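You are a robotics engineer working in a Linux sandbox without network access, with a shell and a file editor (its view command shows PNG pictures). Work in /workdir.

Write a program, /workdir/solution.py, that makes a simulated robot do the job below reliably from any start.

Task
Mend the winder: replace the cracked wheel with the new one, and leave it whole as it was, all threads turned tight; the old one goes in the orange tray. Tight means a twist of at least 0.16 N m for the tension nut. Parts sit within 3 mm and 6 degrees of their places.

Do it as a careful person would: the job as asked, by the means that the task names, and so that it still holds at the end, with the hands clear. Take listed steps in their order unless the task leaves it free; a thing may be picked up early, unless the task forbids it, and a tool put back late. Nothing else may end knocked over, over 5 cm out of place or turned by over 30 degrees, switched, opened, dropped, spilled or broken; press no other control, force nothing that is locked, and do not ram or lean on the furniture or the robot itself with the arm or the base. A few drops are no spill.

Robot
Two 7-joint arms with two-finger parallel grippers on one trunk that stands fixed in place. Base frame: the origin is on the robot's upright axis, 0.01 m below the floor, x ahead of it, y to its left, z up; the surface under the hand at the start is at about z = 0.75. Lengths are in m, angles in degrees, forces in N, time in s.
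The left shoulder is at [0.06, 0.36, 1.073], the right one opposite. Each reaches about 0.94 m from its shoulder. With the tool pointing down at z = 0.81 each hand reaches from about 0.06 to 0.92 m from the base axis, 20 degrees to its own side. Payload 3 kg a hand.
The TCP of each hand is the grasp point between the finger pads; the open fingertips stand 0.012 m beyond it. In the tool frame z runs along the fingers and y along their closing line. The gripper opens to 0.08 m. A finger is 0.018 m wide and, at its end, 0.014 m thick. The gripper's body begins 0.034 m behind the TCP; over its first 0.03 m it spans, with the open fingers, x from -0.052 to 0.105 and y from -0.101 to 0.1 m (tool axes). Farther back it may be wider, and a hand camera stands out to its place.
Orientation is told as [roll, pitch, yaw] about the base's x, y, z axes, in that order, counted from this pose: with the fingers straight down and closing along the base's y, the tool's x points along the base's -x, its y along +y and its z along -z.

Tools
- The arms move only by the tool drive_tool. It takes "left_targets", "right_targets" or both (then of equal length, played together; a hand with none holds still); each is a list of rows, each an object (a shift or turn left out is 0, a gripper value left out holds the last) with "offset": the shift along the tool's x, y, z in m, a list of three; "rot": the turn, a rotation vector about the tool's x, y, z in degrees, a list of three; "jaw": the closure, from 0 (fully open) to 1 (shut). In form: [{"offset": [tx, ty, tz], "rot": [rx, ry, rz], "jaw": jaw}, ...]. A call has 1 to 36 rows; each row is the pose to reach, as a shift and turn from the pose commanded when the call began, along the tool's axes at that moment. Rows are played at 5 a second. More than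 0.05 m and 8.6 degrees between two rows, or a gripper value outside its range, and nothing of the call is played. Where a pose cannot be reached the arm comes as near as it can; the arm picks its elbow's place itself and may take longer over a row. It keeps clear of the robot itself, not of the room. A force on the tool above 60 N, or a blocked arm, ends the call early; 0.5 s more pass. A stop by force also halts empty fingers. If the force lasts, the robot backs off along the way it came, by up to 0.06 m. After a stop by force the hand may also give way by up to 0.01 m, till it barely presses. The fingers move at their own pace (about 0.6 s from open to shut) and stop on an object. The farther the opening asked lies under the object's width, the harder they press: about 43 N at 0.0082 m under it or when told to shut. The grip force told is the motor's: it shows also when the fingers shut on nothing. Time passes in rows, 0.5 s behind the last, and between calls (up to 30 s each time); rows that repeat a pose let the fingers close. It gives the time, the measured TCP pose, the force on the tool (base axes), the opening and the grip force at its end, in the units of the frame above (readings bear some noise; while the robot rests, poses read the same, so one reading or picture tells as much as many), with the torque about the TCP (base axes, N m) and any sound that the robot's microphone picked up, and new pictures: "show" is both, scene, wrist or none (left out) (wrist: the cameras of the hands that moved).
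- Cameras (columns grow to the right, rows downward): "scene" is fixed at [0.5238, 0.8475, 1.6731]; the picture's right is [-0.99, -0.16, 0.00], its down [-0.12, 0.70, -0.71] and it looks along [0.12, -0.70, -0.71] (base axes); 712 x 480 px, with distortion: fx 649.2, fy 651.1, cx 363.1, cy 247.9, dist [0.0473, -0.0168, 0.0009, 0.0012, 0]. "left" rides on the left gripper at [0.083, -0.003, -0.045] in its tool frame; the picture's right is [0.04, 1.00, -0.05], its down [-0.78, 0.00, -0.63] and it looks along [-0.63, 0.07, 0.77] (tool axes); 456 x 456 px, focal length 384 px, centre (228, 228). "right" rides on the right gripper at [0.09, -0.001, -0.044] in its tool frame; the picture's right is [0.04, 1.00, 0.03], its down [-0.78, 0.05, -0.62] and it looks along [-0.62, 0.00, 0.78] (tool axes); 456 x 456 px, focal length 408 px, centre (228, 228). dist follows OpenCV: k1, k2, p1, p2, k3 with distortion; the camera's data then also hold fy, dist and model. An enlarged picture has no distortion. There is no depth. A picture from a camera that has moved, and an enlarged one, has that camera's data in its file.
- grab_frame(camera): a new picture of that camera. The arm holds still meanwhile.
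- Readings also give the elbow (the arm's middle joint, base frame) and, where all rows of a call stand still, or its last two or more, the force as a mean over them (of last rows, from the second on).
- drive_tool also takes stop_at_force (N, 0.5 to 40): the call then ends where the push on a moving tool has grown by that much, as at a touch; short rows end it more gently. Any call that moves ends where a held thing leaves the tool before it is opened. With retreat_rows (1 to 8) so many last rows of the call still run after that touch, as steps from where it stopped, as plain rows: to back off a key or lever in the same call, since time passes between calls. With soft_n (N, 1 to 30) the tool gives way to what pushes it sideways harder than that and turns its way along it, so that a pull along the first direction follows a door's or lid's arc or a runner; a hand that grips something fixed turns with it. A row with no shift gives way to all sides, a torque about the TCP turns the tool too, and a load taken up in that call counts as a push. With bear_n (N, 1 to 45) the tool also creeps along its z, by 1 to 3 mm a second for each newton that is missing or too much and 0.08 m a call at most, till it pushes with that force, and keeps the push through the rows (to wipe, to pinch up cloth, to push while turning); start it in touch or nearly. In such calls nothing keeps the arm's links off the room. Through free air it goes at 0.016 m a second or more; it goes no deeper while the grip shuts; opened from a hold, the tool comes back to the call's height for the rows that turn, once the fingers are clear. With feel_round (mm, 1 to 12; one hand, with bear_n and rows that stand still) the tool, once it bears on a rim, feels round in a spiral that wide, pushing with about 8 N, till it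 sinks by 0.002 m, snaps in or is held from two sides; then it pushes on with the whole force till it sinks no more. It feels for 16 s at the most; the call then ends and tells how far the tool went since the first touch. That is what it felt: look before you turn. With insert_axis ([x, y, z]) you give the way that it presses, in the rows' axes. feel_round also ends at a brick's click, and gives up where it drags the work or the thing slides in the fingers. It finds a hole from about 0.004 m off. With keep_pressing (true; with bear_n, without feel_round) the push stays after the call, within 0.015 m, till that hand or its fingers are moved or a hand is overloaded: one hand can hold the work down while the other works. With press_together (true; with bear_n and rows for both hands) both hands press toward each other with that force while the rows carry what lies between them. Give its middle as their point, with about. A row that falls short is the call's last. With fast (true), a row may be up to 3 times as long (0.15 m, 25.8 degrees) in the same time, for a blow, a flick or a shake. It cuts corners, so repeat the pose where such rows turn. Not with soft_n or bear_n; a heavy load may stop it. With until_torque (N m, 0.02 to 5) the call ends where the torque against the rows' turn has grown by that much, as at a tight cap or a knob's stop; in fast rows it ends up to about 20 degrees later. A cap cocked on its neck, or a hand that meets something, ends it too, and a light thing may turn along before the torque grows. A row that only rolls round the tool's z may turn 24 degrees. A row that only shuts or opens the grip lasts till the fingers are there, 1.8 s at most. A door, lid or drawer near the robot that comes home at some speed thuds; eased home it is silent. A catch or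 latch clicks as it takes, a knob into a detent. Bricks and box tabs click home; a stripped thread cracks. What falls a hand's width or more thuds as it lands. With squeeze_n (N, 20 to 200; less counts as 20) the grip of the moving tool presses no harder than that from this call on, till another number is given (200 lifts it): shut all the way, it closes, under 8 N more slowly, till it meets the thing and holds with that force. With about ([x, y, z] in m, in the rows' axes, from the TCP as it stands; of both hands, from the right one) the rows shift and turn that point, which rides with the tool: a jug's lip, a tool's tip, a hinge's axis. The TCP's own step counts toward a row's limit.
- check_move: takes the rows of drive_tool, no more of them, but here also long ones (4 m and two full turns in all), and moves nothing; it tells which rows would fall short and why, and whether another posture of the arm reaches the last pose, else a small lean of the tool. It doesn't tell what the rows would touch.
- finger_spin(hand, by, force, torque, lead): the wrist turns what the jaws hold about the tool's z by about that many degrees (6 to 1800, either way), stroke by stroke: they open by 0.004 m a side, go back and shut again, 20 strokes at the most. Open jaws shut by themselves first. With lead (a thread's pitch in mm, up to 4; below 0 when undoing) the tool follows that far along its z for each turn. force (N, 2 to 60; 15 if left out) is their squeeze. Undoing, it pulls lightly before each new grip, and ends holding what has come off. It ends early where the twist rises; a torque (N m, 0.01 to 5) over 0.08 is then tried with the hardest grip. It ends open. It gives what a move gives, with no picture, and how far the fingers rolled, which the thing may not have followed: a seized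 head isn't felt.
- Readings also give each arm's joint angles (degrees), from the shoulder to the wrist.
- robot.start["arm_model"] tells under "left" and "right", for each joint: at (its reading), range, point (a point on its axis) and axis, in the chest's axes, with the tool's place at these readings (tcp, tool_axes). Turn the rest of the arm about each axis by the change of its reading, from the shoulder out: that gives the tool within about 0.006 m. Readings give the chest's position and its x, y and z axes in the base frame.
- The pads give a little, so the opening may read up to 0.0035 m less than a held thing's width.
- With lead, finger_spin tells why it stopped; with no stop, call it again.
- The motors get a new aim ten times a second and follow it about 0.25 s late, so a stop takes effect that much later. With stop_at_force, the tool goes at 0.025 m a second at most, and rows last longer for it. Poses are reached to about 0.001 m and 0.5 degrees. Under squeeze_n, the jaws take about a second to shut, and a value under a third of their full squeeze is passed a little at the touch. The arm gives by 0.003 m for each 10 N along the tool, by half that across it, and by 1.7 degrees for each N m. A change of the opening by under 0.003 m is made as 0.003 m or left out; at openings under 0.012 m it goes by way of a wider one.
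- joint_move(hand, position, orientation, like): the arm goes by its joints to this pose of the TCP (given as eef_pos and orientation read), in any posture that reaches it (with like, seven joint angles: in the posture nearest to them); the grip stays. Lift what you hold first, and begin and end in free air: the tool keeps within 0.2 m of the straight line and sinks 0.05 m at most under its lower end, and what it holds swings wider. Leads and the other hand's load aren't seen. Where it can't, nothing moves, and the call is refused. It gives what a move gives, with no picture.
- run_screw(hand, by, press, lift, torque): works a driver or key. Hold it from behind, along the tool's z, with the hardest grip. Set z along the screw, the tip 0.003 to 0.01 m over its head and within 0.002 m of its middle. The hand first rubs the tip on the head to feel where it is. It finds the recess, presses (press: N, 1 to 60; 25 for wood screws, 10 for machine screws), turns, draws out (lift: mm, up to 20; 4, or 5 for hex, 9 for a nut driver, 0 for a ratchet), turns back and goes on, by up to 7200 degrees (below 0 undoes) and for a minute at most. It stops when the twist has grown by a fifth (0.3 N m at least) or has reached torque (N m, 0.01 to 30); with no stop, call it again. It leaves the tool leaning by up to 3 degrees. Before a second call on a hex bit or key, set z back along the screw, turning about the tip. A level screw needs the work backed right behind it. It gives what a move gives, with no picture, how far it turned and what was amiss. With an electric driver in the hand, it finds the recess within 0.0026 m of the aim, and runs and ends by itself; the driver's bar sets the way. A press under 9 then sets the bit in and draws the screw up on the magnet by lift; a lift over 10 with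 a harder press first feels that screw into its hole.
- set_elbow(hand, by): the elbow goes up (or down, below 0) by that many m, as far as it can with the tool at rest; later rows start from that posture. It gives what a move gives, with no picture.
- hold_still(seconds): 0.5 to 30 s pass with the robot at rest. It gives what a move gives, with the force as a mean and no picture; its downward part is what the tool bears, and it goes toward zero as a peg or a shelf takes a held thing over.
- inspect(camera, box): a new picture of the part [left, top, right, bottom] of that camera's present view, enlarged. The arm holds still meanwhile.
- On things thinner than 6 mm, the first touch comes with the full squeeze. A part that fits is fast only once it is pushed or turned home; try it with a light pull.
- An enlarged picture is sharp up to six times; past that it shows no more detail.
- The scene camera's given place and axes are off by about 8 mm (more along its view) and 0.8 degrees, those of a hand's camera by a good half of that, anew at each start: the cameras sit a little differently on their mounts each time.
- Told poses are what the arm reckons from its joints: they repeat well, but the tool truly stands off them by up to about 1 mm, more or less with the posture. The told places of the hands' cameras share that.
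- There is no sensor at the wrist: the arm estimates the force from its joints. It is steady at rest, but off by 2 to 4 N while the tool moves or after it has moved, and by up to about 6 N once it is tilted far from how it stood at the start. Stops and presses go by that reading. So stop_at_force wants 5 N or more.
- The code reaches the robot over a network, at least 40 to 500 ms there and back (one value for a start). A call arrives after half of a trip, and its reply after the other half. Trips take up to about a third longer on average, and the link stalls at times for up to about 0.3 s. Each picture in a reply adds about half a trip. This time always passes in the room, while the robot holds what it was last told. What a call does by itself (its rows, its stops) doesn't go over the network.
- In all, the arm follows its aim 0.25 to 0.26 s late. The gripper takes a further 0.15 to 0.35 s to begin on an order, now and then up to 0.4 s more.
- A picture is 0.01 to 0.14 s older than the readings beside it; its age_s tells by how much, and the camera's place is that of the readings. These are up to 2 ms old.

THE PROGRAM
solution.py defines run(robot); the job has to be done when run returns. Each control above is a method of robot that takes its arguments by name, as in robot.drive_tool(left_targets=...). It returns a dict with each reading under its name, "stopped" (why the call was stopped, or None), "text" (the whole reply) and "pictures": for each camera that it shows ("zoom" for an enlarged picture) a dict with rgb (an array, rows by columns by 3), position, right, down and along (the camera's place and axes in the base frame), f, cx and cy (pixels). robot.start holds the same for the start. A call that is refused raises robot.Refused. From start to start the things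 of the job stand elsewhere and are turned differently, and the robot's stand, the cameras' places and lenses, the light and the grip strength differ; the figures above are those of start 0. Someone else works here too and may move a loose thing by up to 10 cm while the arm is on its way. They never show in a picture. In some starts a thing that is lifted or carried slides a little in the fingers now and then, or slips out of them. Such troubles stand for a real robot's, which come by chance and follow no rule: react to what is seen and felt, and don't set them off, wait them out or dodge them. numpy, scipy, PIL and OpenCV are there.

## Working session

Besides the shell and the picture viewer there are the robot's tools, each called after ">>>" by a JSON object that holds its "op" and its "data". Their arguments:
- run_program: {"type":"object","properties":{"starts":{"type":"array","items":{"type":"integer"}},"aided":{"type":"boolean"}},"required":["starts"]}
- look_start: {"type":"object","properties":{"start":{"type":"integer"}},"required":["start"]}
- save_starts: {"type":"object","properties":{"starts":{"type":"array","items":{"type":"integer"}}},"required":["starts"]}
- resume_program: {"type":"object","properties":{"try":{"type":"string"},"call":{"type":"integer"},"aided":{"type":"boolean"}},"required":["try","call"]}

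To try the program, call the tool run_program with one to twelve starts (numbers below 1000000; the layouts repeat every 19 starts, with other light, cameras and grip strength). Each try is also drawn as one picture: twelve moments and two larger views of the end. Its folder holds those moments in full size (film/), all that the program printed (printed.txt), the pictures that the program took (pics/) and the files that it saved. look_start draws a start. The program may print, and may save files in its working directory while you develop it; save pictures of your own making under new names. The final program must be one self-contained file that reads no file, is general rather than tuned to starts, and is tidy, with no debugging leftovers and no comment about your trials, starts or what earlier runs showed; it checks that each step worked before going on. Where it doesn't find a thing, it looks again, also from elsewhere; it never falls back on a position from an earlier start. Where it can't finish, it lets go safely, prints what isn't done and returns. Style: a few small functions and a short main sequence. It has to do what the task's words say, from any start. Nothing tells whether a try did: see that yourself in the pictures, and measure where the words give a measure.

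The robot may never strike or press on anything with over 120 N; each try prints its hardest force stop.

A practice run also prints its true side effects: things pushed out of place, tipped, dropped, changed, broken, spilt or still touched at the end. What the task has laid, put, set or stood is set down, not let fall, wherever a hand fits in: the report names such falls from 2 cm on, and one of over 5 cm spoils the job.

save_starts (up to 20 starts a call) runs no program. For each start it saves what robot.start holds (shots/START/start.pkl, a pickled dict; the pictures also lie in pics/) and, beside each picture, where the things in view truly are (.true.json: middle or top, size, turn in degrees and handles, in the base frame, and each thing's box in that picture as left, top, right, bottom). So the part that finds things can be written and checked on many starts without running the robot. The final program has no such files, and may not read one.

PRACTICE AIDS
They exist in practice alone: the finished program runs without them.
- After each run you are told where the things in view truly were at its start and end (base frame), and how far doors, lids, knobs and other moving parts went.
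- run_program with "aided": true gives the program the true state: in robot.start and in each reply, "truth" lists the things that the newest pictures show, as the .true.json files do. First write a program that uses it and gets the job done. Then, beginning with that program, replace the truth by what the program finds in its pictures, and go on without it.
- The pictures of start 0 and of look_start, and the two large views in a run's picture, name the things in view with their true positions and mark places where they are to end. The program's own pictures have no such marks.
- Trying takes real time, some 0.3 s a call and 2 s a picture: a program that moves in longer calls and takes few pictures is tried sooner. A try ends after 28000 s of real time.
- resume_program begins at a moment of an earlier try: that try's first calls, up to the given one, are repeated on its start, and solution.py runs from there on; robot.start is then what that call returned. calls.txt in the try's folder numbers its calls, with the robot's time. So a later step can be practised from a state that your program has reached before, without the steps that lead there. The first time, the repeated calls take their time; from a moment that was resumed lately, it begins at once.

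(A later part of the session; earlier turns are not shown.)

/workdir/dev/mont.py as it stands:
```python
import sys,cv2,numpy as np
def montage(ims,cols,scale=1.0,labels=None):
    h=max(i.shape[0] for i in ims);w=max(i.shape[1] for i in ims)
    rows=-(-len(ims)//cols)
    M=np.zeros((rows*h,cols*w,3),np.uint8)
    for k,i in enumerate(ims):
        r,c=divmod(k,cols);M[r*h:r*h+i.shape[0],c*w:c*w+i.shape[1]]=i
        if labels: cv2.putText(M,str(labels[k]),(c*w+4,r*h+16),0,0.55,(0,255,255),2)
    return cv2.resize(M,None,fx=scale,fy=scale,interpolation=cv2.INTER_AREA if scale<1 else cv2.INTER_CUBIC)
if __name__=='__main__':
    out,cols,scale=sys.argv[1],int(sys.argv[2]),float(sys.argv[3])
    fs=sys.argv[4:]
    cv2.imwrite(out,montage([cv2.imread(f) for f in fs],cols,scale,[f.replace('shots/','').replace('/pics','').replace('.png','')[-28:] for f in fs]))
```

View /workdir/dev/m1.png

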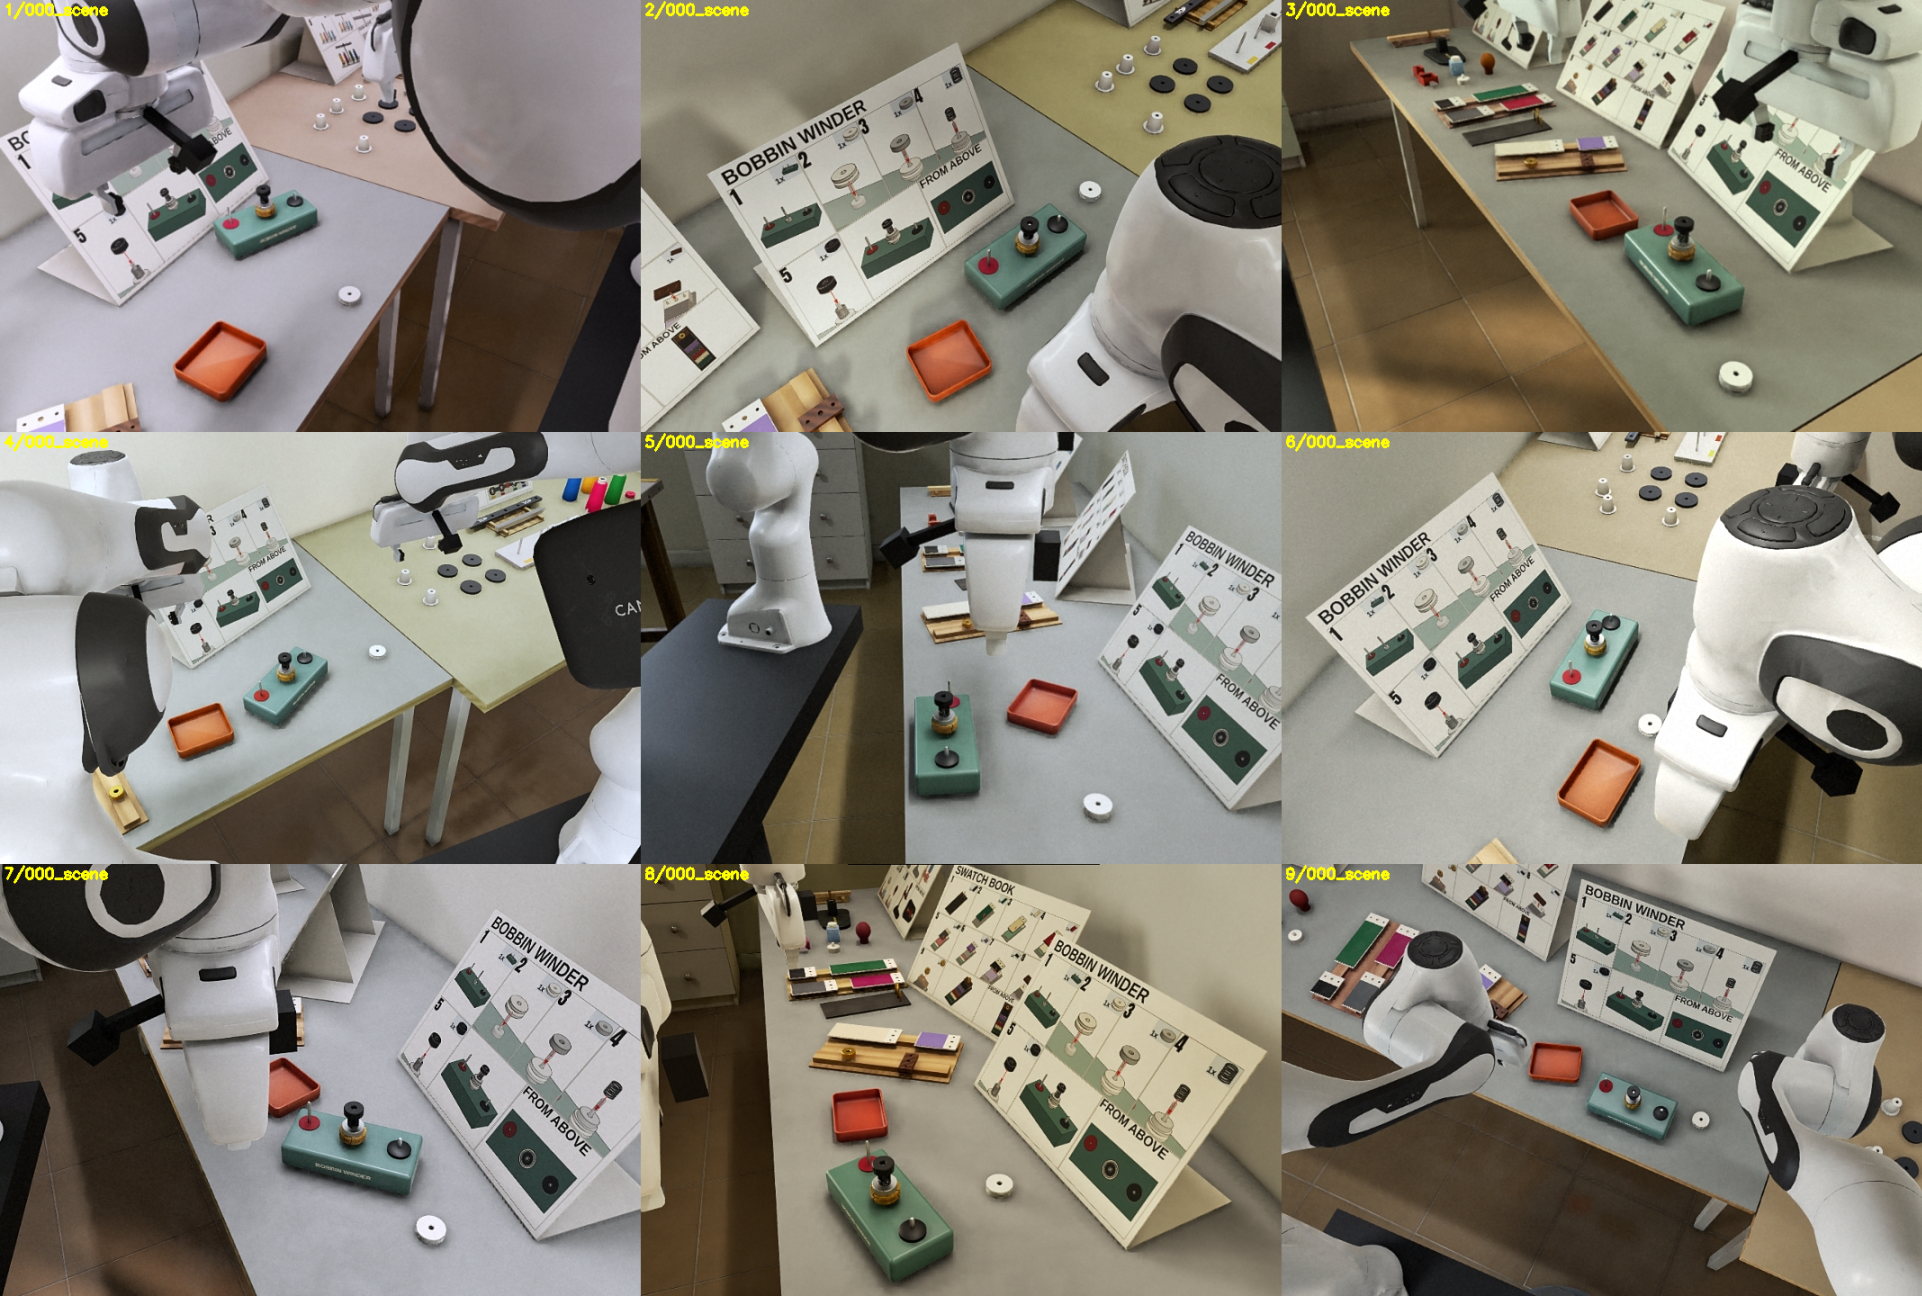

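View /workdir/dev/m2.png

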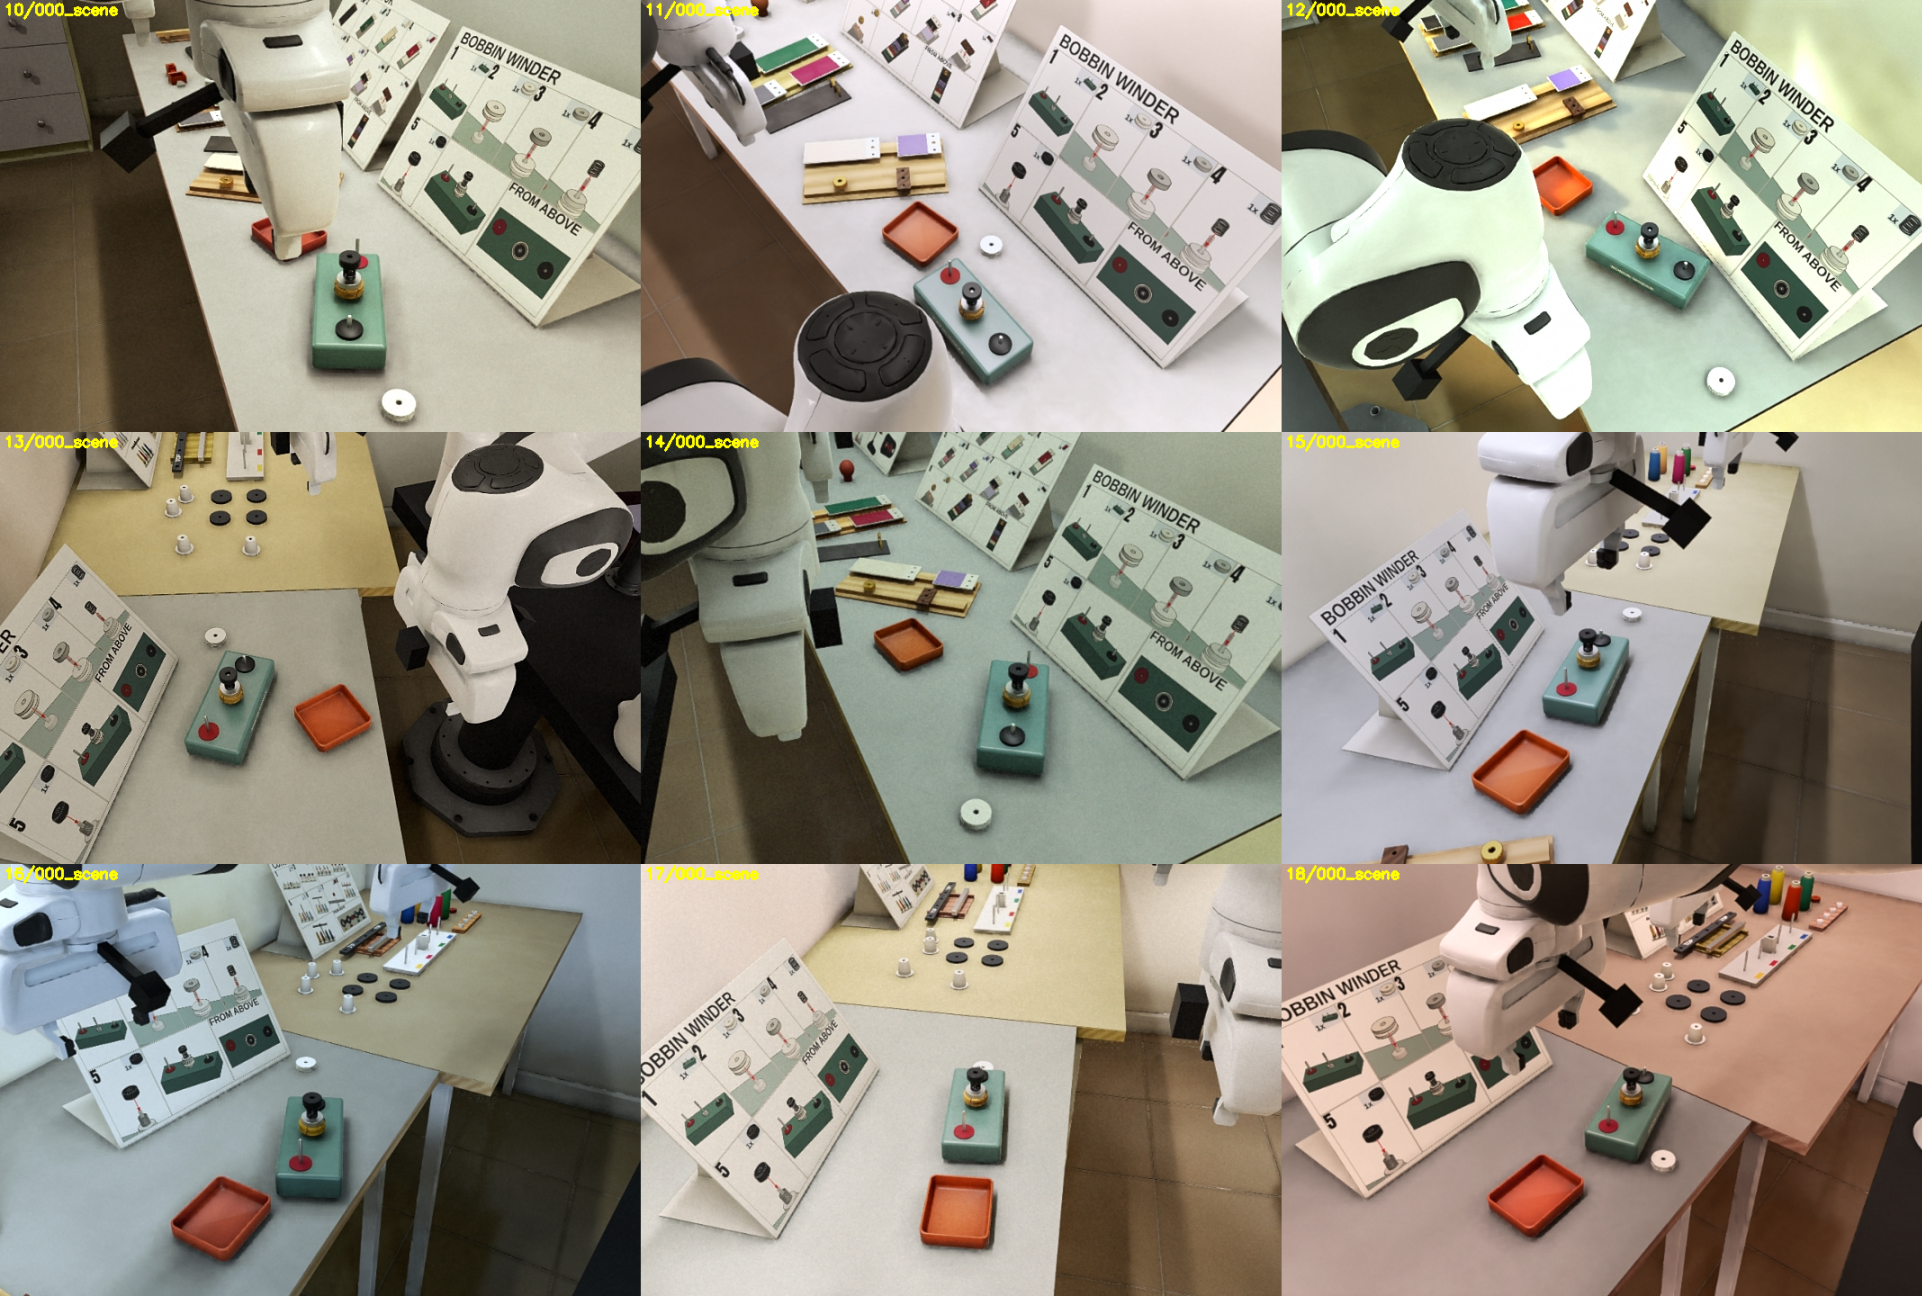

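```bash
cd /workdir && python3 dev/mont.py dev/m3.png 6 0.7 $(for s in 1 2 3 4 5 6 7 8 9 10 11 12; do echo shots/$s/pics/000_right.png shots/$s/pics/000_left.png; done)
python3 - <<'E'
import json,glob,pickle
import numpy as np
for s in range(19):
    d=pickle.load(open(f'shots/{s}/start.pkl','rb'))
    for c in ['scene','left','right']:
        T=json.load(open(f'shots/{s}/pics/000_{c}.true.json'))['things']
        for t in T:
            if 'leaflet' in t['name'] and c=='scene': print(s,c,t)
    for h in ['left','right']:
        p=d['pictures'][h]
        print(s,h,np.round(p['position']-d[h+'_eef_pos'],4),p['along'],p['f'],[k for k in p if k in('dist','fy')])
E
```

```text
0 left [-0.0825 -0.0033  0.0456] [ 0.6283  0.0673 -0.775 ] 383.8 []
0 right [-0.09   -0.0006  0.0429] [ 0.6202  0.0008 -0.7844] 408.3 []
1 left [-0.0891 -0.0055  0.0474] [ 0.5546 -0.0647 -0.8296] 419.5 []
1 right [-0.087  -0.002   0.0473] [ 0.4913 -0.0452 -0.8698] 400.8 []
2 left [-0.0881 -0.001   0.047 ] [ 0.6211 -0.0637 -0.7811] 409.9 []
2 right [-0.0886  0.0024  0.0464] [ 0.6208  0.0128 -0.7839] 414.0 []
3 left [-0.086  -0.0053  0.0486] [ 0.5368 -0.0033 -0.8437] 414.1 []
3 right [-0.0952  0.0002  0.0482] [ 0.5431 -0.0027 -0.8396] 472.4 []
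4 left [-0.0863 -0.0021  0.0459] [ 0.618  -0.0689 -0.7832] 381.8 []
4 right [-0.0914 -0.002   0.0472] [ 0.5301 -0.0492 -0.8465] 379.8 []
5 scene {'name': 'leaflet', 'centre': [0.842, 0.148, 0.863], 'size': [0.412, 0.189, 0.26], 'yaw': -70.0, 'tilt': 0, 'foot_top_z': [0.733, 0.993], 'box': [507, 102, 740, 423]}
5 left [-0.09    0.0042  0.0448] [ 0.5594 -0.0613 -0.8266] 430.5 []
5 right [-0.0892 -0.0018  0.0444] [ 0.5645 -0.0071 -0.8255] 450.1 []
6 left [-0.09    0.0014  0.0506] [ 0.6191 -0.0164 -0.7851] 421.6 []
6 right [-0.0887  0.0028  0.045 ] [ 0.6101  0.0498 -0.7908] 387.2 []
7 left [-0.0893 -0.0043  0.0477] [ 0.5578 -0.0069 -0.83  ] 455.8 []
7 right [-0.0905  0.0012  0.0471] [ 0.5858  0.042  -0.8094] 413.7 []
8 left [-0.0903 -0.001   0.0481] [ 0.5382 -0.0196 -0.8426] 439.3 []
8 right [-0.0856  0.0043  0.0465] [ 0.5306 -0.0373 -0.8468] 436.0 []
9 scene {'name': 'leaflet', 'centre': [0.879, 0.054, 0.875], 'size': [0.433, 0.199, 0.274], 'yaw': -93.0, 'tilt': 0, 'foot_top_z': [0.738, 1.012], 'box': [306, 16, 551, 231]}
9 left [-0.087  -0.0033  0.0453] [ 0.5102 -0.0175 -0.8598] 377.9 []
9 right [-0.0915 -0.0041  0.0444] [ 0.5774  0.0027 -0.8164] 425.1 []
10 left [-0.0851 -0.0035  0.0497] [ 0.5347  0.0142 -0.8449] 440.4 []
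10 right [-0.0848  0.006   0.0453] [ 0.5952  0.0087 -0.8036] 452.4 []
11 left [-0.0909 -0.0052  0.048 ] [ 0.521   0.0127 -0.8535] 453.0 []
11 right [-0.0911  0.0049  0.0437] [ 0.5597 -0.0413 -0.8276] 393.4 []
12 left [-0.0888 -0.0047  0.0449] [ 0.533  -0.0472 -0.8448] 375.2 []
12 right [-0.0914  0.0011  0.0448] [ 0.4883 -0.0431 -0.8716] 393.0 []
13 left [-0.0848 -0.0025  0.0457] [ 0.5012 -0.0457 -0.8642] 464.9 []
13 right [-0.0845 -0.0035  0.0444] [ 0.5234 -0.0062 -0.852 ] 459.0 []
14 left [-0.088   0.0013  0.0457] [ 0.5273  0.0572 -0.8478] 398.8 []
14 right [-0.0856  0.      0.0446] [ 0.575  -0.0245 -0.8178] 436.1 []
15 left [-0.0932 -0.0058  0.0514] [ 0.4961  0.0404 -0.8673] 423.7 []
15 right [-0.0903  0.0019  0.0483] [ 0.6037  0.0048 -0.7973] 386.3 []
16 scene {'name': 'leaflet', 'centre': [0.883, -0.021, 0.86], 'size': [0.4, 0.183, 0.253], 'yaw': -92.0, 'tilt': 0, 'foot_top_z': [0.734, 0.986], 'box': [61, 59, 323, 319]}
16 left [-0.0941 -0.0059  0.0512] [ 0.5108  0.027  -0.8593] 427.3 []
16 right [-0.0874  0.0056  0.0482] [ 0.5674 -0.0411 -0.8225] 420.4 []
17 left [-0.0867 -0.0065  0.0487] [ 0.5232  0.0167 -0.852 ] 448.8 []
17 right [-0.0865 -0.0058  0.0437] [ 0.4974 -0.0552 -0.8657] 411.6 []
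18 left [-0.0897  0.      0.0504] [ 0.6298  0.0117 -0.7767] 449.3 []
18 right [-0.0834 -0.0028  0.0437] [ 0.6156 -0.0327 -0.7873] 444.1 []
```

View /workdir/dev/m3.png

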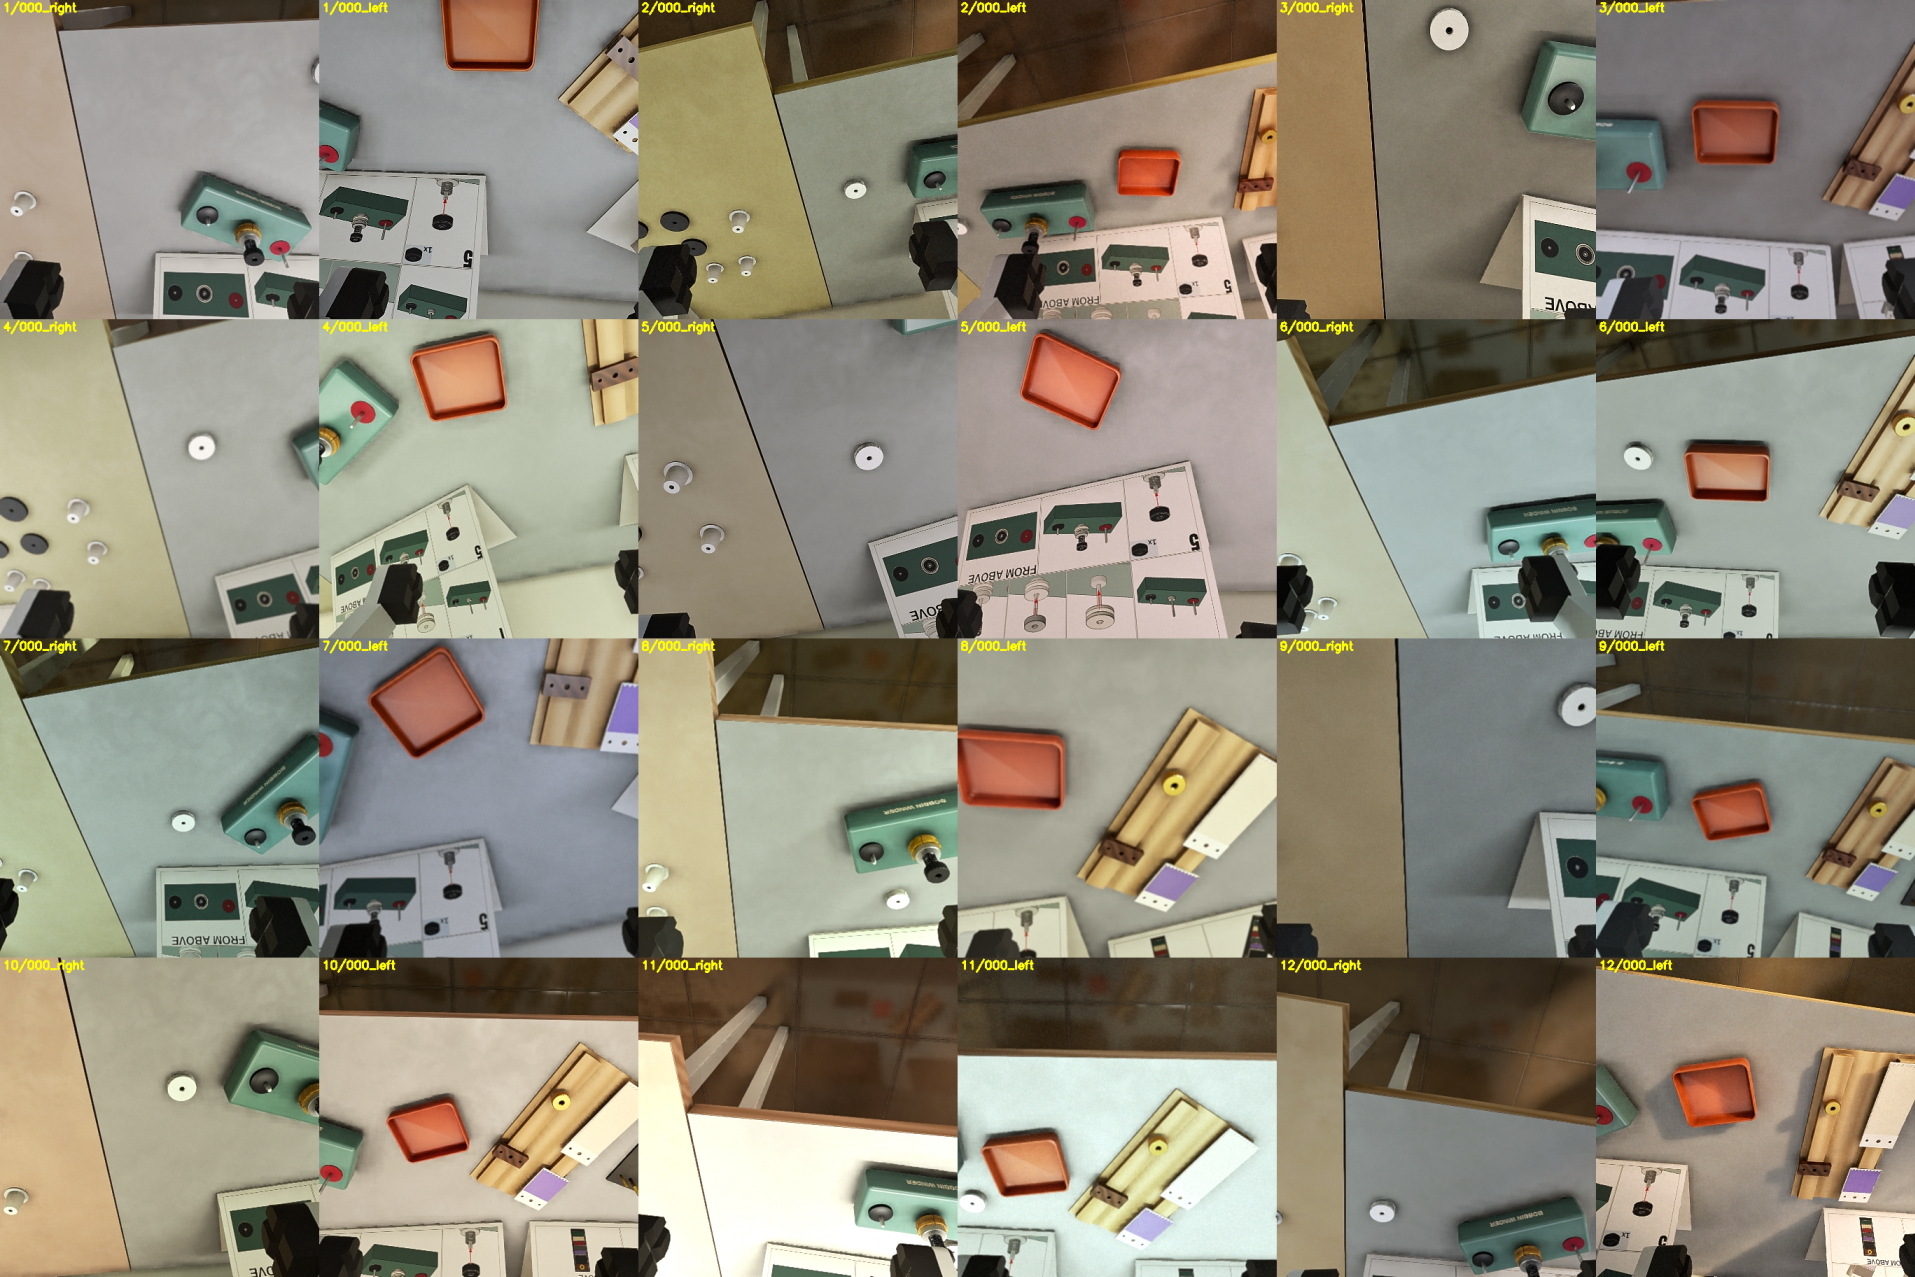

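```bash
cd /workdir && cat > dev/lib0.py <<'E'
import numpy as np, cv2, pickle
from scipy.spatial.transform import Rotation as Rot, Slerp
R0=np.diag([-1.,1.,-1.])
def ori(roll=0,pitch=0,yaw=0): return Rot.from_euler('xyz',[roll,pitch,yaw],degrees=True).as_matrix()@R0
class Bot:
    def __init__(s,robot):
        s.r=robot; s.last=robot.start; s.truth={}; s.note(robot.start); s.n=0
    def note(s,rep):
        if 'left_eef_pos' in rep: s.last=rep
        for t in rep.get('truth',None) or []:
            if isinstance(t,dict) and 'centre' in t: s.truth[t['name']]=t
        return rep
    def call(s,name,**k):
        return s.note(getattr(s.r,name)(**k))
    def pos(s,h): return np.array(s.last[h+'_eef_pos'],float)
    def rot(s,h): return ori(*s.last[h+'_orientation'])
    def show(s,h,tag=''):
        l=s.last; print(tag,'t',l['t'],l[h+'_eef_pos'],l[h+'_orientation'],'F',l[h+'_force'],'M',l[h+'_moment'],'w',l[h+'_width'],l[h+'_finger_force'],'stop',l['stopped'])
    def move(s,h,p=None,R=None,jaw=None,step=0.04,turn=8,**k):
        p0,Ra=s.pos(h),s.rot(h)
        p=p0 if p is None else np.array(p,float); R=Ra if R is None else R
        d=Ra.T@(p-p0); rv=Rot.from_matrix(Ra.T@R).as_rotvec(degrees=True)
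        n=int(max(1,np.ceil(np.linalg.norm(d)/step),np.ceil(np.linalg.norm(rv)/turn)))
        n=min(n,36)
        rows=[{'offset':(d*i/n).tolist(),'rot':(rv*i/n).tolist()} for i in range(1,n+1)]
        if jaw is not None:
            for r in rows: r['jaw']=jaw
        return s.call('drive_tool',**{h+'_targets':rows},**k)
    def jaw(s,h,w,**k):
        return s.call('drive_tool',**{h+'_targets':[{'jaw':float(np.clip(1-w/0.08,0,1))}]},**k)
    def grab(s,c): return s.call('grab_frame',camera=c)['pictures'][c]
    def zoom(s,c,pic,P,half):
        u,v=proj(pic,P); 
        box=[int(max(0,u-half)),int(max(0,v-half)),int(min(pic['rgb'].shape[1],u+half)),int(min(pic['rgb'].shape[0],v+half))]
        return s.call('inspect',camera=c,box=box)['pictures']['zoom']
def proj(c,P):
    d=np.array(P)-c['position']; z=d@c['along']
    return np.array([c['cx']+c['f']*(d@c['right'])/z,c['cy']+c.get('fy',c['f'])*(d@c['down'])/z])
E
cat dev/lib0.py - > solution.py <<'E'
def run(robot):
    print(type(robot.start.get('truth')), str(robot.start.get('truth'))[:600])
    b=Bot(robot)
    W=np.array(b.truth['pressure disc']['centre']); N=np.array(b.truth['new wheel']['centre'])
    h='right'
    r=b.move(h,W+[-0.05,0,0.20]); print(r['text']); print({k:v for k,v in r.items() if k not in('text','truth')})
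    p=b.grab(h)
    z=b.zoom(h,p,W,50); print({k:(v if k!='rgb' else v.shape) for k,v in z.items()})
    print({k:(v if k!='rgb' else v.shape) for k,v in p.items()})
    b.move(h,W+[-0.05,0,0.07]); p=b.grab(h); b.zoom(h,p,W,90)
    b.move(h,W+[-0.10,0,0.06],ori(0,-25,0)); b.show(h); p=b.grab(h); b.zoom(h,p,W,80)
    b.move(h,W+[-0.10,0,0.15],ori(0,-25,0)); b.show(h); p=b.grab(h)
    b.move(h,N+[-0.10,-0.02,0.15],ori(0,-15,0))
    b.move(h,N+[-0.10,-0.02,0.08],ori(0,-15,0)); p=b.grab(h); b.zoom(h,p,N,50)
    b.move(h,[0.45,-0.3,1.05],ori())
    p=b.grab('scene')
    b.zoom('scene',p,W,40)
    b.call('inspect',camera='scene',box=[70,40,420,390])
    b.call('inspect',camera='scene',box=[190,60,390,260])
E
```

```text
(no output)
```

>>> {"op": "run_program", "data": {"starts": [2], "aided": true}}

```text
start 2: the program ran to its end; ended at 16 s after 20 calls; force stops 0; side effects: none; picture: runs/002_start2/film.png
truly, at the start (base frame, m): bobbin winder middle [0.763, 0.165, 0.801], turned -86.0 degrees; new wheel middle [0.812, -0.033, 0.754], turned -18.0 degrees; pressure disc middle [0.763, 0.165, 0.819], turned -86.0 degrees; tension spring middle [0.763, 0.165, 0.833], turned -86.0 degrees; tension nut middle [0.763, 0.165, 0.851], turned -86.0 degrees; cracked wheel middle [0.763, 0.165, 0.808], turned -86.0 degrees; orange tray top [0.687, 0.377, 0.751], turned -96.0 degrees; binding nut middle [0.613, 0.566, 0.771], turned -88.0 degrees; orange tray middle [0.687, 0.377, 0.76], turned -96.0 degrees
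truly, at the end (base frame, m): bobbin winder middle [0.763, 0.165, 0.801], turned -86.0 degrees; new wheel middle [0.812, -0.033, 0.754], turned -18.0 degrees; pressure disc middle [0.763, 0.165, 0.819], turned -86.0 degrees; tension spring middle [0.763, 0.165, 0.833], turned -86.0 degrees; tension nut middle [0.763, 0.165, 0.851], turned -86.0 degrees; cracked wheel middle [0.763, 0.165, 0.808], turned -86.0 degrees; orange tray top [0.687, 0.377, 0.751], turned -96.0 degrees; binding nut middle [0.613, 0.566, 0.771], turned -88.0 degrees; orange tray middle [0.687, 0.377, 0.76], turned -96.0 degrees
 0.1]
left_force: [-1.0, 0.9, 1.1]
left_moment: [-0.1, 0.06, -0.13]
left_width: 0.08
left_finger_force: 0.0
left_joint angles: [1.2, -30.9, -1.0, 144.9, -0.5, 66.0, 0.6]
left_elbow: [-0.0308, 0.363, 1.387]
right_eef_pos: [0.684, 0.123, 1.0291]
right_orientation: [0.1, -0.1, 0.1]
right_force: [-0.1, -1.8, -2.1]
right_moment: [0.39, -0.09, 0.12]
right_width: 0.08
right_finger_force: 0.1
right_joint angles: [35.7, 63.1, 7.6, 25.5, -6.8, 91.5, 38.9]
right_elbow: [0.3132, -0.1651, 1.1431]
right hand out of reach, approached as far as the arm can: row 9 (row 9: the arm is stretched; short by 0.015 m and 0.0 degrees)
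right joints allow a turn about the tool's z of: [80.0, -250.0]
chest position: [-0.0, 0.0001, 1.0729]
chest axes: [[1.0, 0.0001, -0.0001], [-0.0001, 1.0, 0.0], [0.0001, 0.0, 1.0]]
{'stopped': None, 't': 2.7, 'left_eef_pos': [0.4409, 0.3598, 1.0987], 'left_orientation': [0.0, 0.0, 0.1], 'left_force': [-1.0, 0.9, 1.1], 'left_moment': [-0.1, 0.06, -0.13], 'left_width': 0.08, 'left_finger_force': 0.0, 'left_joint angles': [1.2, -30.9, -1.0, 144.9, -0.5, 66.0, 0.6], 'left_elbow': [-0.0308, 0.363, 1.387], 'right_eef_pos': [0.684, 0.123, 1.0291], 'right_orientation': [0.1, -0.1, 0.1], 'right_force': [-0.1, -1.8, -2.1], 'right_moment': [0.39, -0.09, 0.12], 'right_width': 0.08, 'right_finger_force': 0.1, 'right_joint angles': [35.7, 63.1, 7.6, 25.5, -6.8, 91.5, 38.9], 'right_elbow': [0.3132, -0.1651, 1.1431], 'right hand out of reach, approached as far as the arm can': 'row 9 (row 9: the arm is stretched; short by 0.015 m and 0.0 degrees)', "right joints allow a turn about the tool's z of": [80.0, -250.0], 'chest position': [-0.0, 0.0001, 1.0729], 'chest axes': [[1.0, 0.0001, -0.0001], [-0.0001, 1.0, 0.0], [0.0001, 0.0, 1.0]], 'pictures': {}}
{'position': array([0.5954, 0.1249, 1.0757]), 'right': array([0.0615, 0.996 , 0.0657]), 'down': array([ 0.7816, -0.089 ,  0.6173]), 'along': array([ 0.6207,  0.0133, -0.7839]), 'f': 1887.9, 'cx': 22.8, 'cy': 419.5, 'age_s': 0.04, 'rgb': (456, 456, 3)}
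{'position': array([0.5953, 0.125 , 1.0754]), 'right': array([0.0615, 0.996 , 0.0655]), 'down': array([ 0.7817, -0.0889,  0.6173]), 'along': array([ 0.6206,  0.0132, -0.784 ]), 'f': 414.0, 'cx': 228.0, 'cy': 228.0, 'age_s': 0.024, 'rgb': (456, 456, 3)}
 t 5.9 [0.6622, 0.1645, 0.8785] [0.0, -24.9, 0.1] F [-0.2, -1.1, -1.3] M [0.2, 0.01, 0.11] w 0.08 0.1 stop None
 t 7.4 [0.6635, 0.1651, 0.9684] [0.0, -24.8, 0.2] F [0.1, -1.6, -1.9] M [0.32, -0.1, 0.22] w 0.08 0.1 stop None
```

```bash
cd /workdir && ls -R runs/002_start2 | head -60; cat runs/002_start2/calls.txt | cut -c1-200; head -c 900 runs/002_start2/printed.txt; python3 dev/mont.py dev/m.png 4 1 runs/002_start2/pics/*zoom.png runs/002_start2/pics/00[1-9]*right.png
```

```text
runs/002_start2:
calls.txt
film
film.png
pics
printed.txt
solution.py

runs/002_start2/film:
00_0s.png
01_0s.png
02_6s.png
03_6s.png
04_6s.png
05_12s.png
06_12s.png
07_15s.png
08_15s.png
09_15s.png
10_16s.png
11_16s.png

runs/002_start2/pics:
000_left.json
000_left.png
000_right.json
000_right.png
000_scene.json
000_scene.png
002_right.json
002_right.png
003_zoom.json
003_zoom.png
005_right.json
005_right.png
006_zoom.json
006_zoom.png
009_right.json
009_right.png
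010_zoom.json
010_zoom.png
012_right.json
012_right.png
016_right.json
016_right.png
017_zoom.json
017_zoom.png
019_scene.json
019_scene.png
020_zoom.json
020_zoom.png
021_zoom.json
021_zoom.png
022_zoom.json
022_zoom.png
1 2.7 s drive_tool
2 2.8 s grab_frame
3 2.9 s inspect
4 3.8 s drive_tool
5 3.9 s grab_frame
6 4.0 s inspect
7 5.9 s drive_tool
8 6.0 s grab_frame
9 6.2 s inspect
10 7.4 s drive_tool
11 7.5 s grab_frame
12 10.2 s drive_tool
13 11.9 s drive_tool
14 12.0 s grab_frame
15 12.2 s inspect
16 15.0 s drive_tool
17 15.1 s grab_frame
18 15.3 s inspect
19 15.4 s inspect
20 15.6 s inspect
<class 'list'> [{'name': 'bobbin winder', 'centre': [0.763, 0.165, 0.801], 'size': [0.201, 0.095, 0.106], 'yaw': -86.0, 'tilt': 0, 'foot_top_z': [0.747, 0.854]}, {'name': 'new wheel', 'centre': [0.812, -0.033, 0.754], 'size': [0.04, 0.04, 0.014], 'yaw': -18.0, 'tilt': 0, 'foot_top_z': [0.747, 0.761]}, {'name': 'pressure disc', 'centre': [0.763, 0.165, 0.819], 'size': [0.034, 0.032, 0.008], 'yaw': -86.0, 'tilt': 0, 'foot_top_z': [0.815, 0.824]}, {'name': 'tension spring', 'centre': [0.763, 0.165, 0.833], 'size': [0.018, 0.017, 0.019], 'yaw': -86.0, 'tilt': 0, 'foot_top_z': [0.824, 0.843]}, {'name': 'tension n
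t: 2.7
left_eef_pos: [0.4409, 0.3598, 1.0987]
left_orientation: [0.0, 0.0, 0.1]
left_force: [-1.0, 0.9, 1.1]
left_moment: [-0.1, 0.06, -0.13]
left_width: 0.08
left_finger_force: 0.0
left_joint angles: [1.2, -30.9, -1.0, 144.9, -0.5, 66.0, 0.6]
left_elbow: [-0.0308, 0.363, 1.387]
righ
```

View /workdir/dev/m.png

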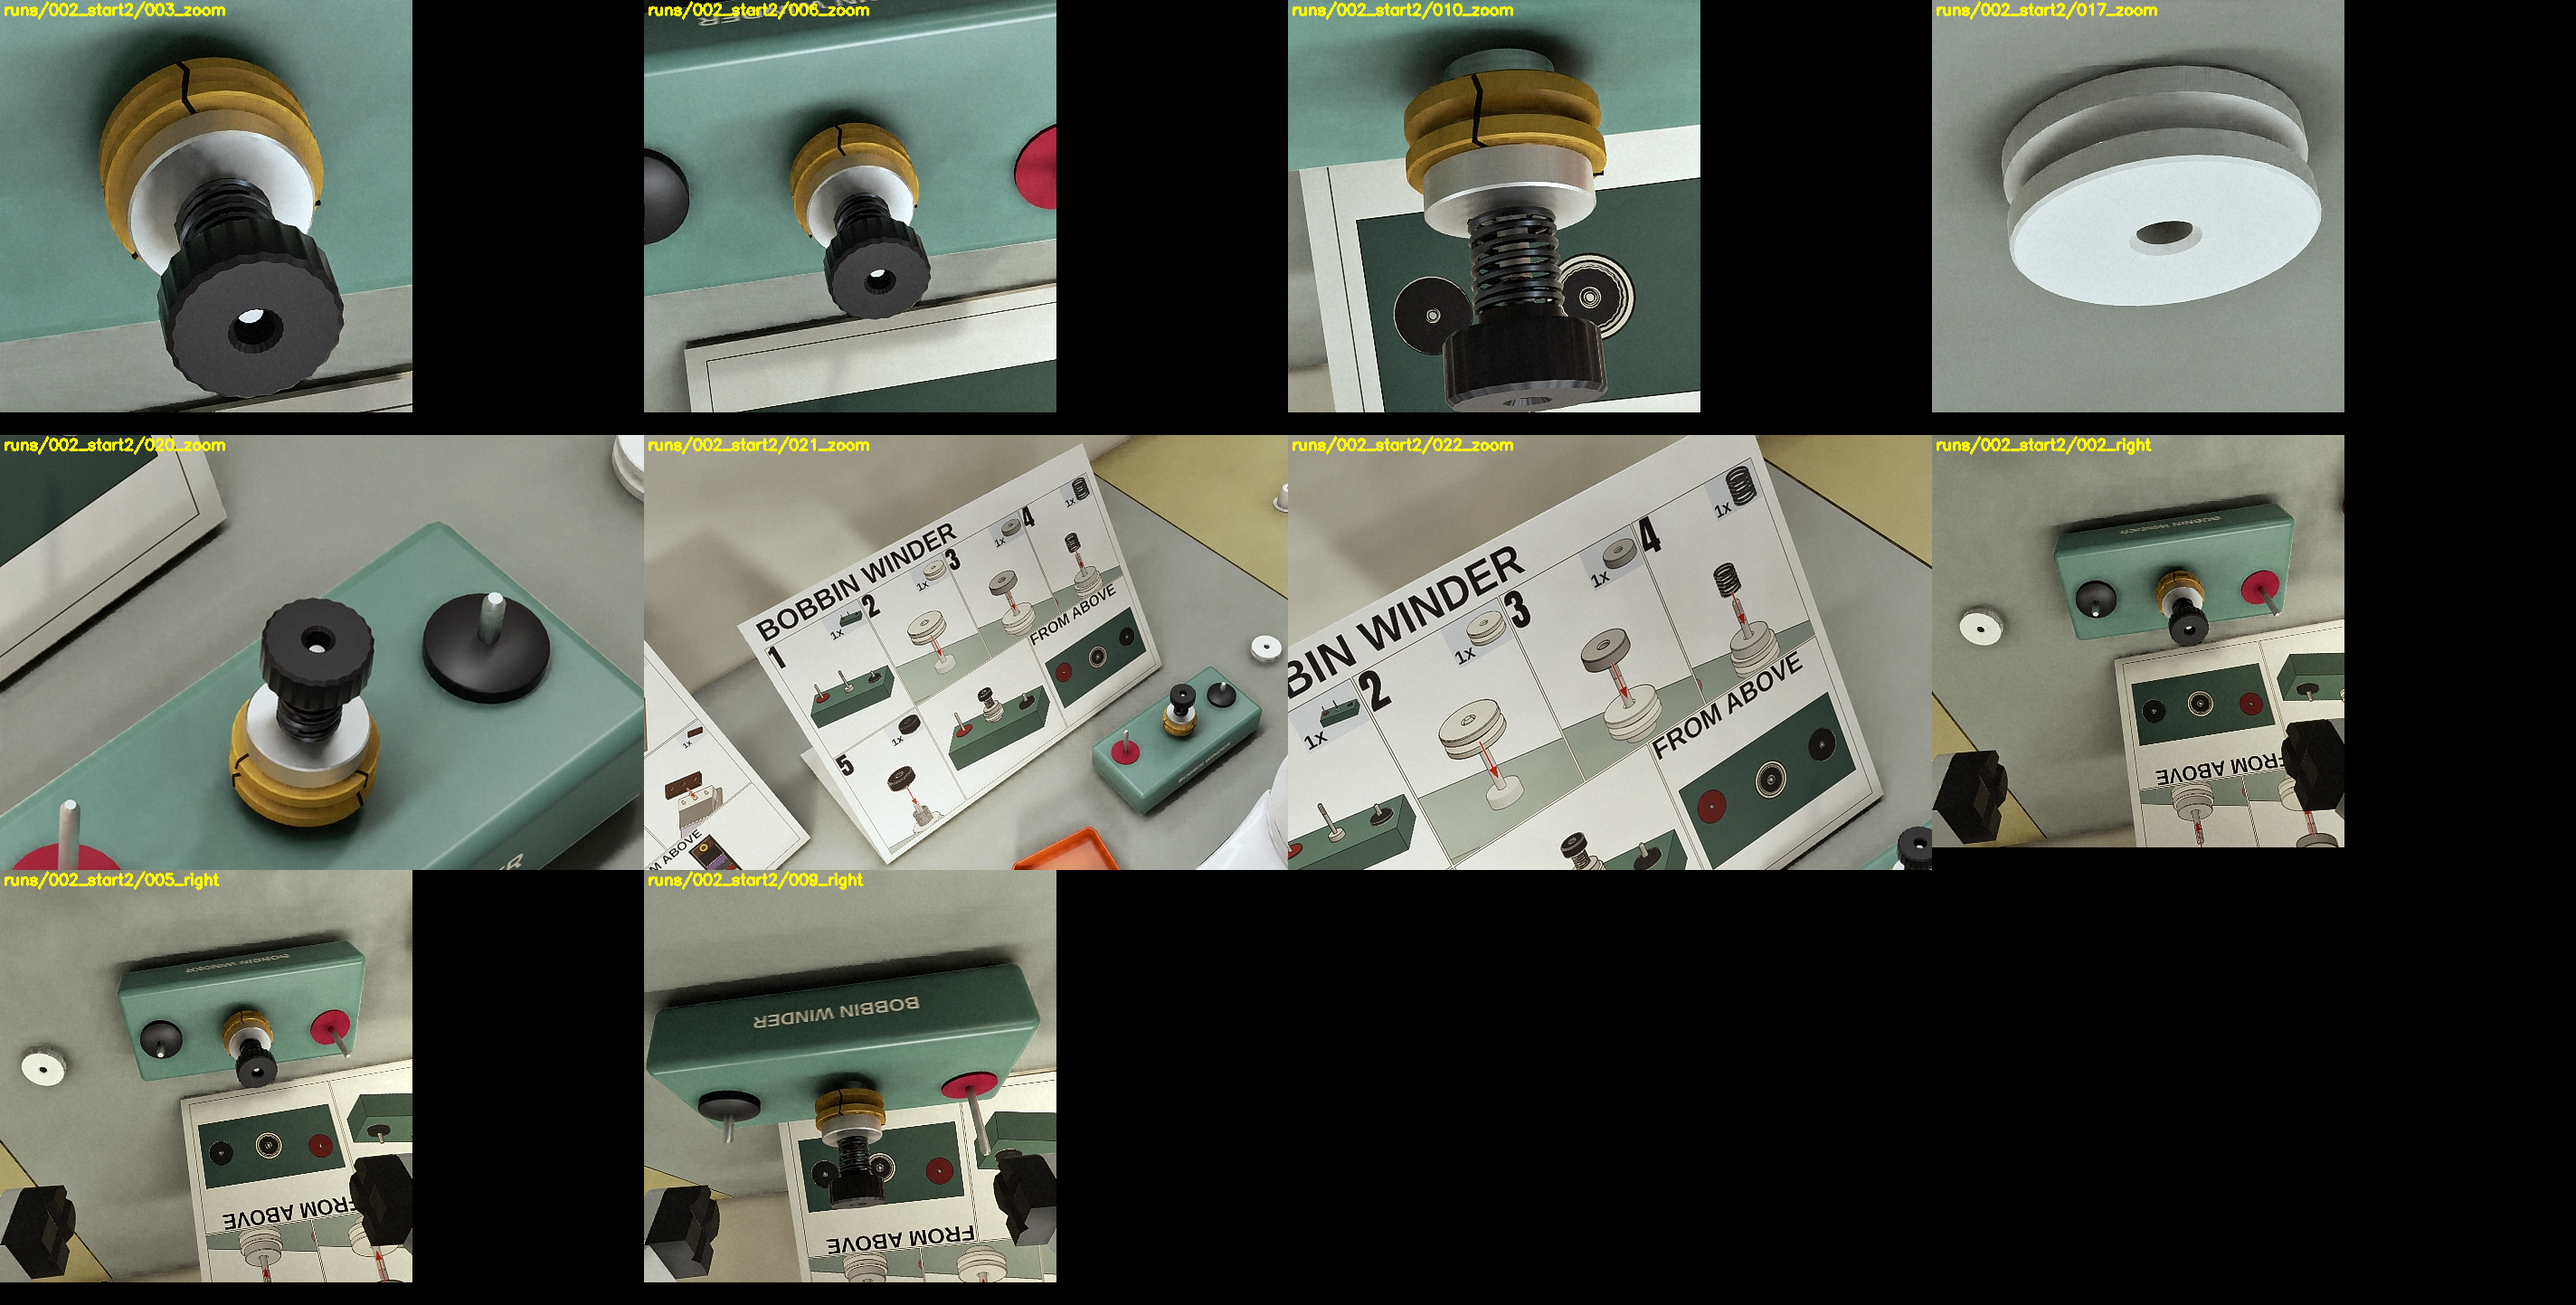

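>>> {"op": "save_starts", "data": {"starts": [19,20,21,22,23,24,25,26,27,28,29,30,31,32,33,34,35,36,37,38]}}

```text
shots/19: start.pkl, pics/000_scene.true.json, pics/000_right.true.json, pics/000_left.true.json
shots/20: start.pkl, pics/000_scene.true.json, pics/000_right.true.json, pics/000_left.true.json
shots/21: start.pkl, pics/000_scene.true.json, pics/000_right.true.json, pics/000_left.true.json
shots/22: start.pkl, pics/000_scene.true.json, pics/000_right.true.json, pics/000_left.true.json
shots/23: start.pkl, pics/000_scene.true.json, pics/000_right.true.json, pics/000_left.true.json
shots/24: start.pkl, pics/000_scene.true.json, pics/000_right.true.json, pics/000_left.true.json
shots/25: start.pkl, pics/000_scene.true.json, pics/000_right.true.json, pics/000_left.true.json
shots/26: start.pkl, pics/000_scene.true.json, pics/000_right.true.json, pics/000_left.true.json
shots/27: start.pkl, pics/000_scene.true.json, pics/000_right.true.json, pics/000_left.true.json
shots/28: start.pkl, pics/000_scene.true.json, pics/000_right.true.json, pics/000_left.true.json
shots/29: start.pkl, pics/000_scene.true.json, pics/000_right.true.json, pics/000_left.true.json
shots/30: start.pkl, pics/000_scene.true.json, pics/000_right.true.json, pics/000_left.true.json
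shots/31: start.pkl, pics/000_scene.true.json, pics/000_right.true.json, pics/000_left.true.json
shots/32: start.pkl, pics/000_scene.true.json, pics/000_right.true.json, pics/000_left.true.json
shots/33: start.pkl, pics/000_scene.true.json, pics/000_right.true.json, pics/000_left.true.json
shots/34: start.pkl, pics/000_scene.true.json, pics/000_right.true.json, pics/000_left.true.json
shots/35: start.pkl, pics/000_scene.true.json, pics/000_right.true.json, pics/000_left.true.json
shots/36: start.pkl, pics/000_scene.true.json, pics/000_right.true.json, pics/000_left.true.json
shots/37: start.pkl, pics/000_scene.true.json, pics/000_right.true.json, pics/000_left.true.json
shots/38: start.pkl, pics/000_scene.true.json, pics/000_right.true.json, pics/000_left.true.json
```

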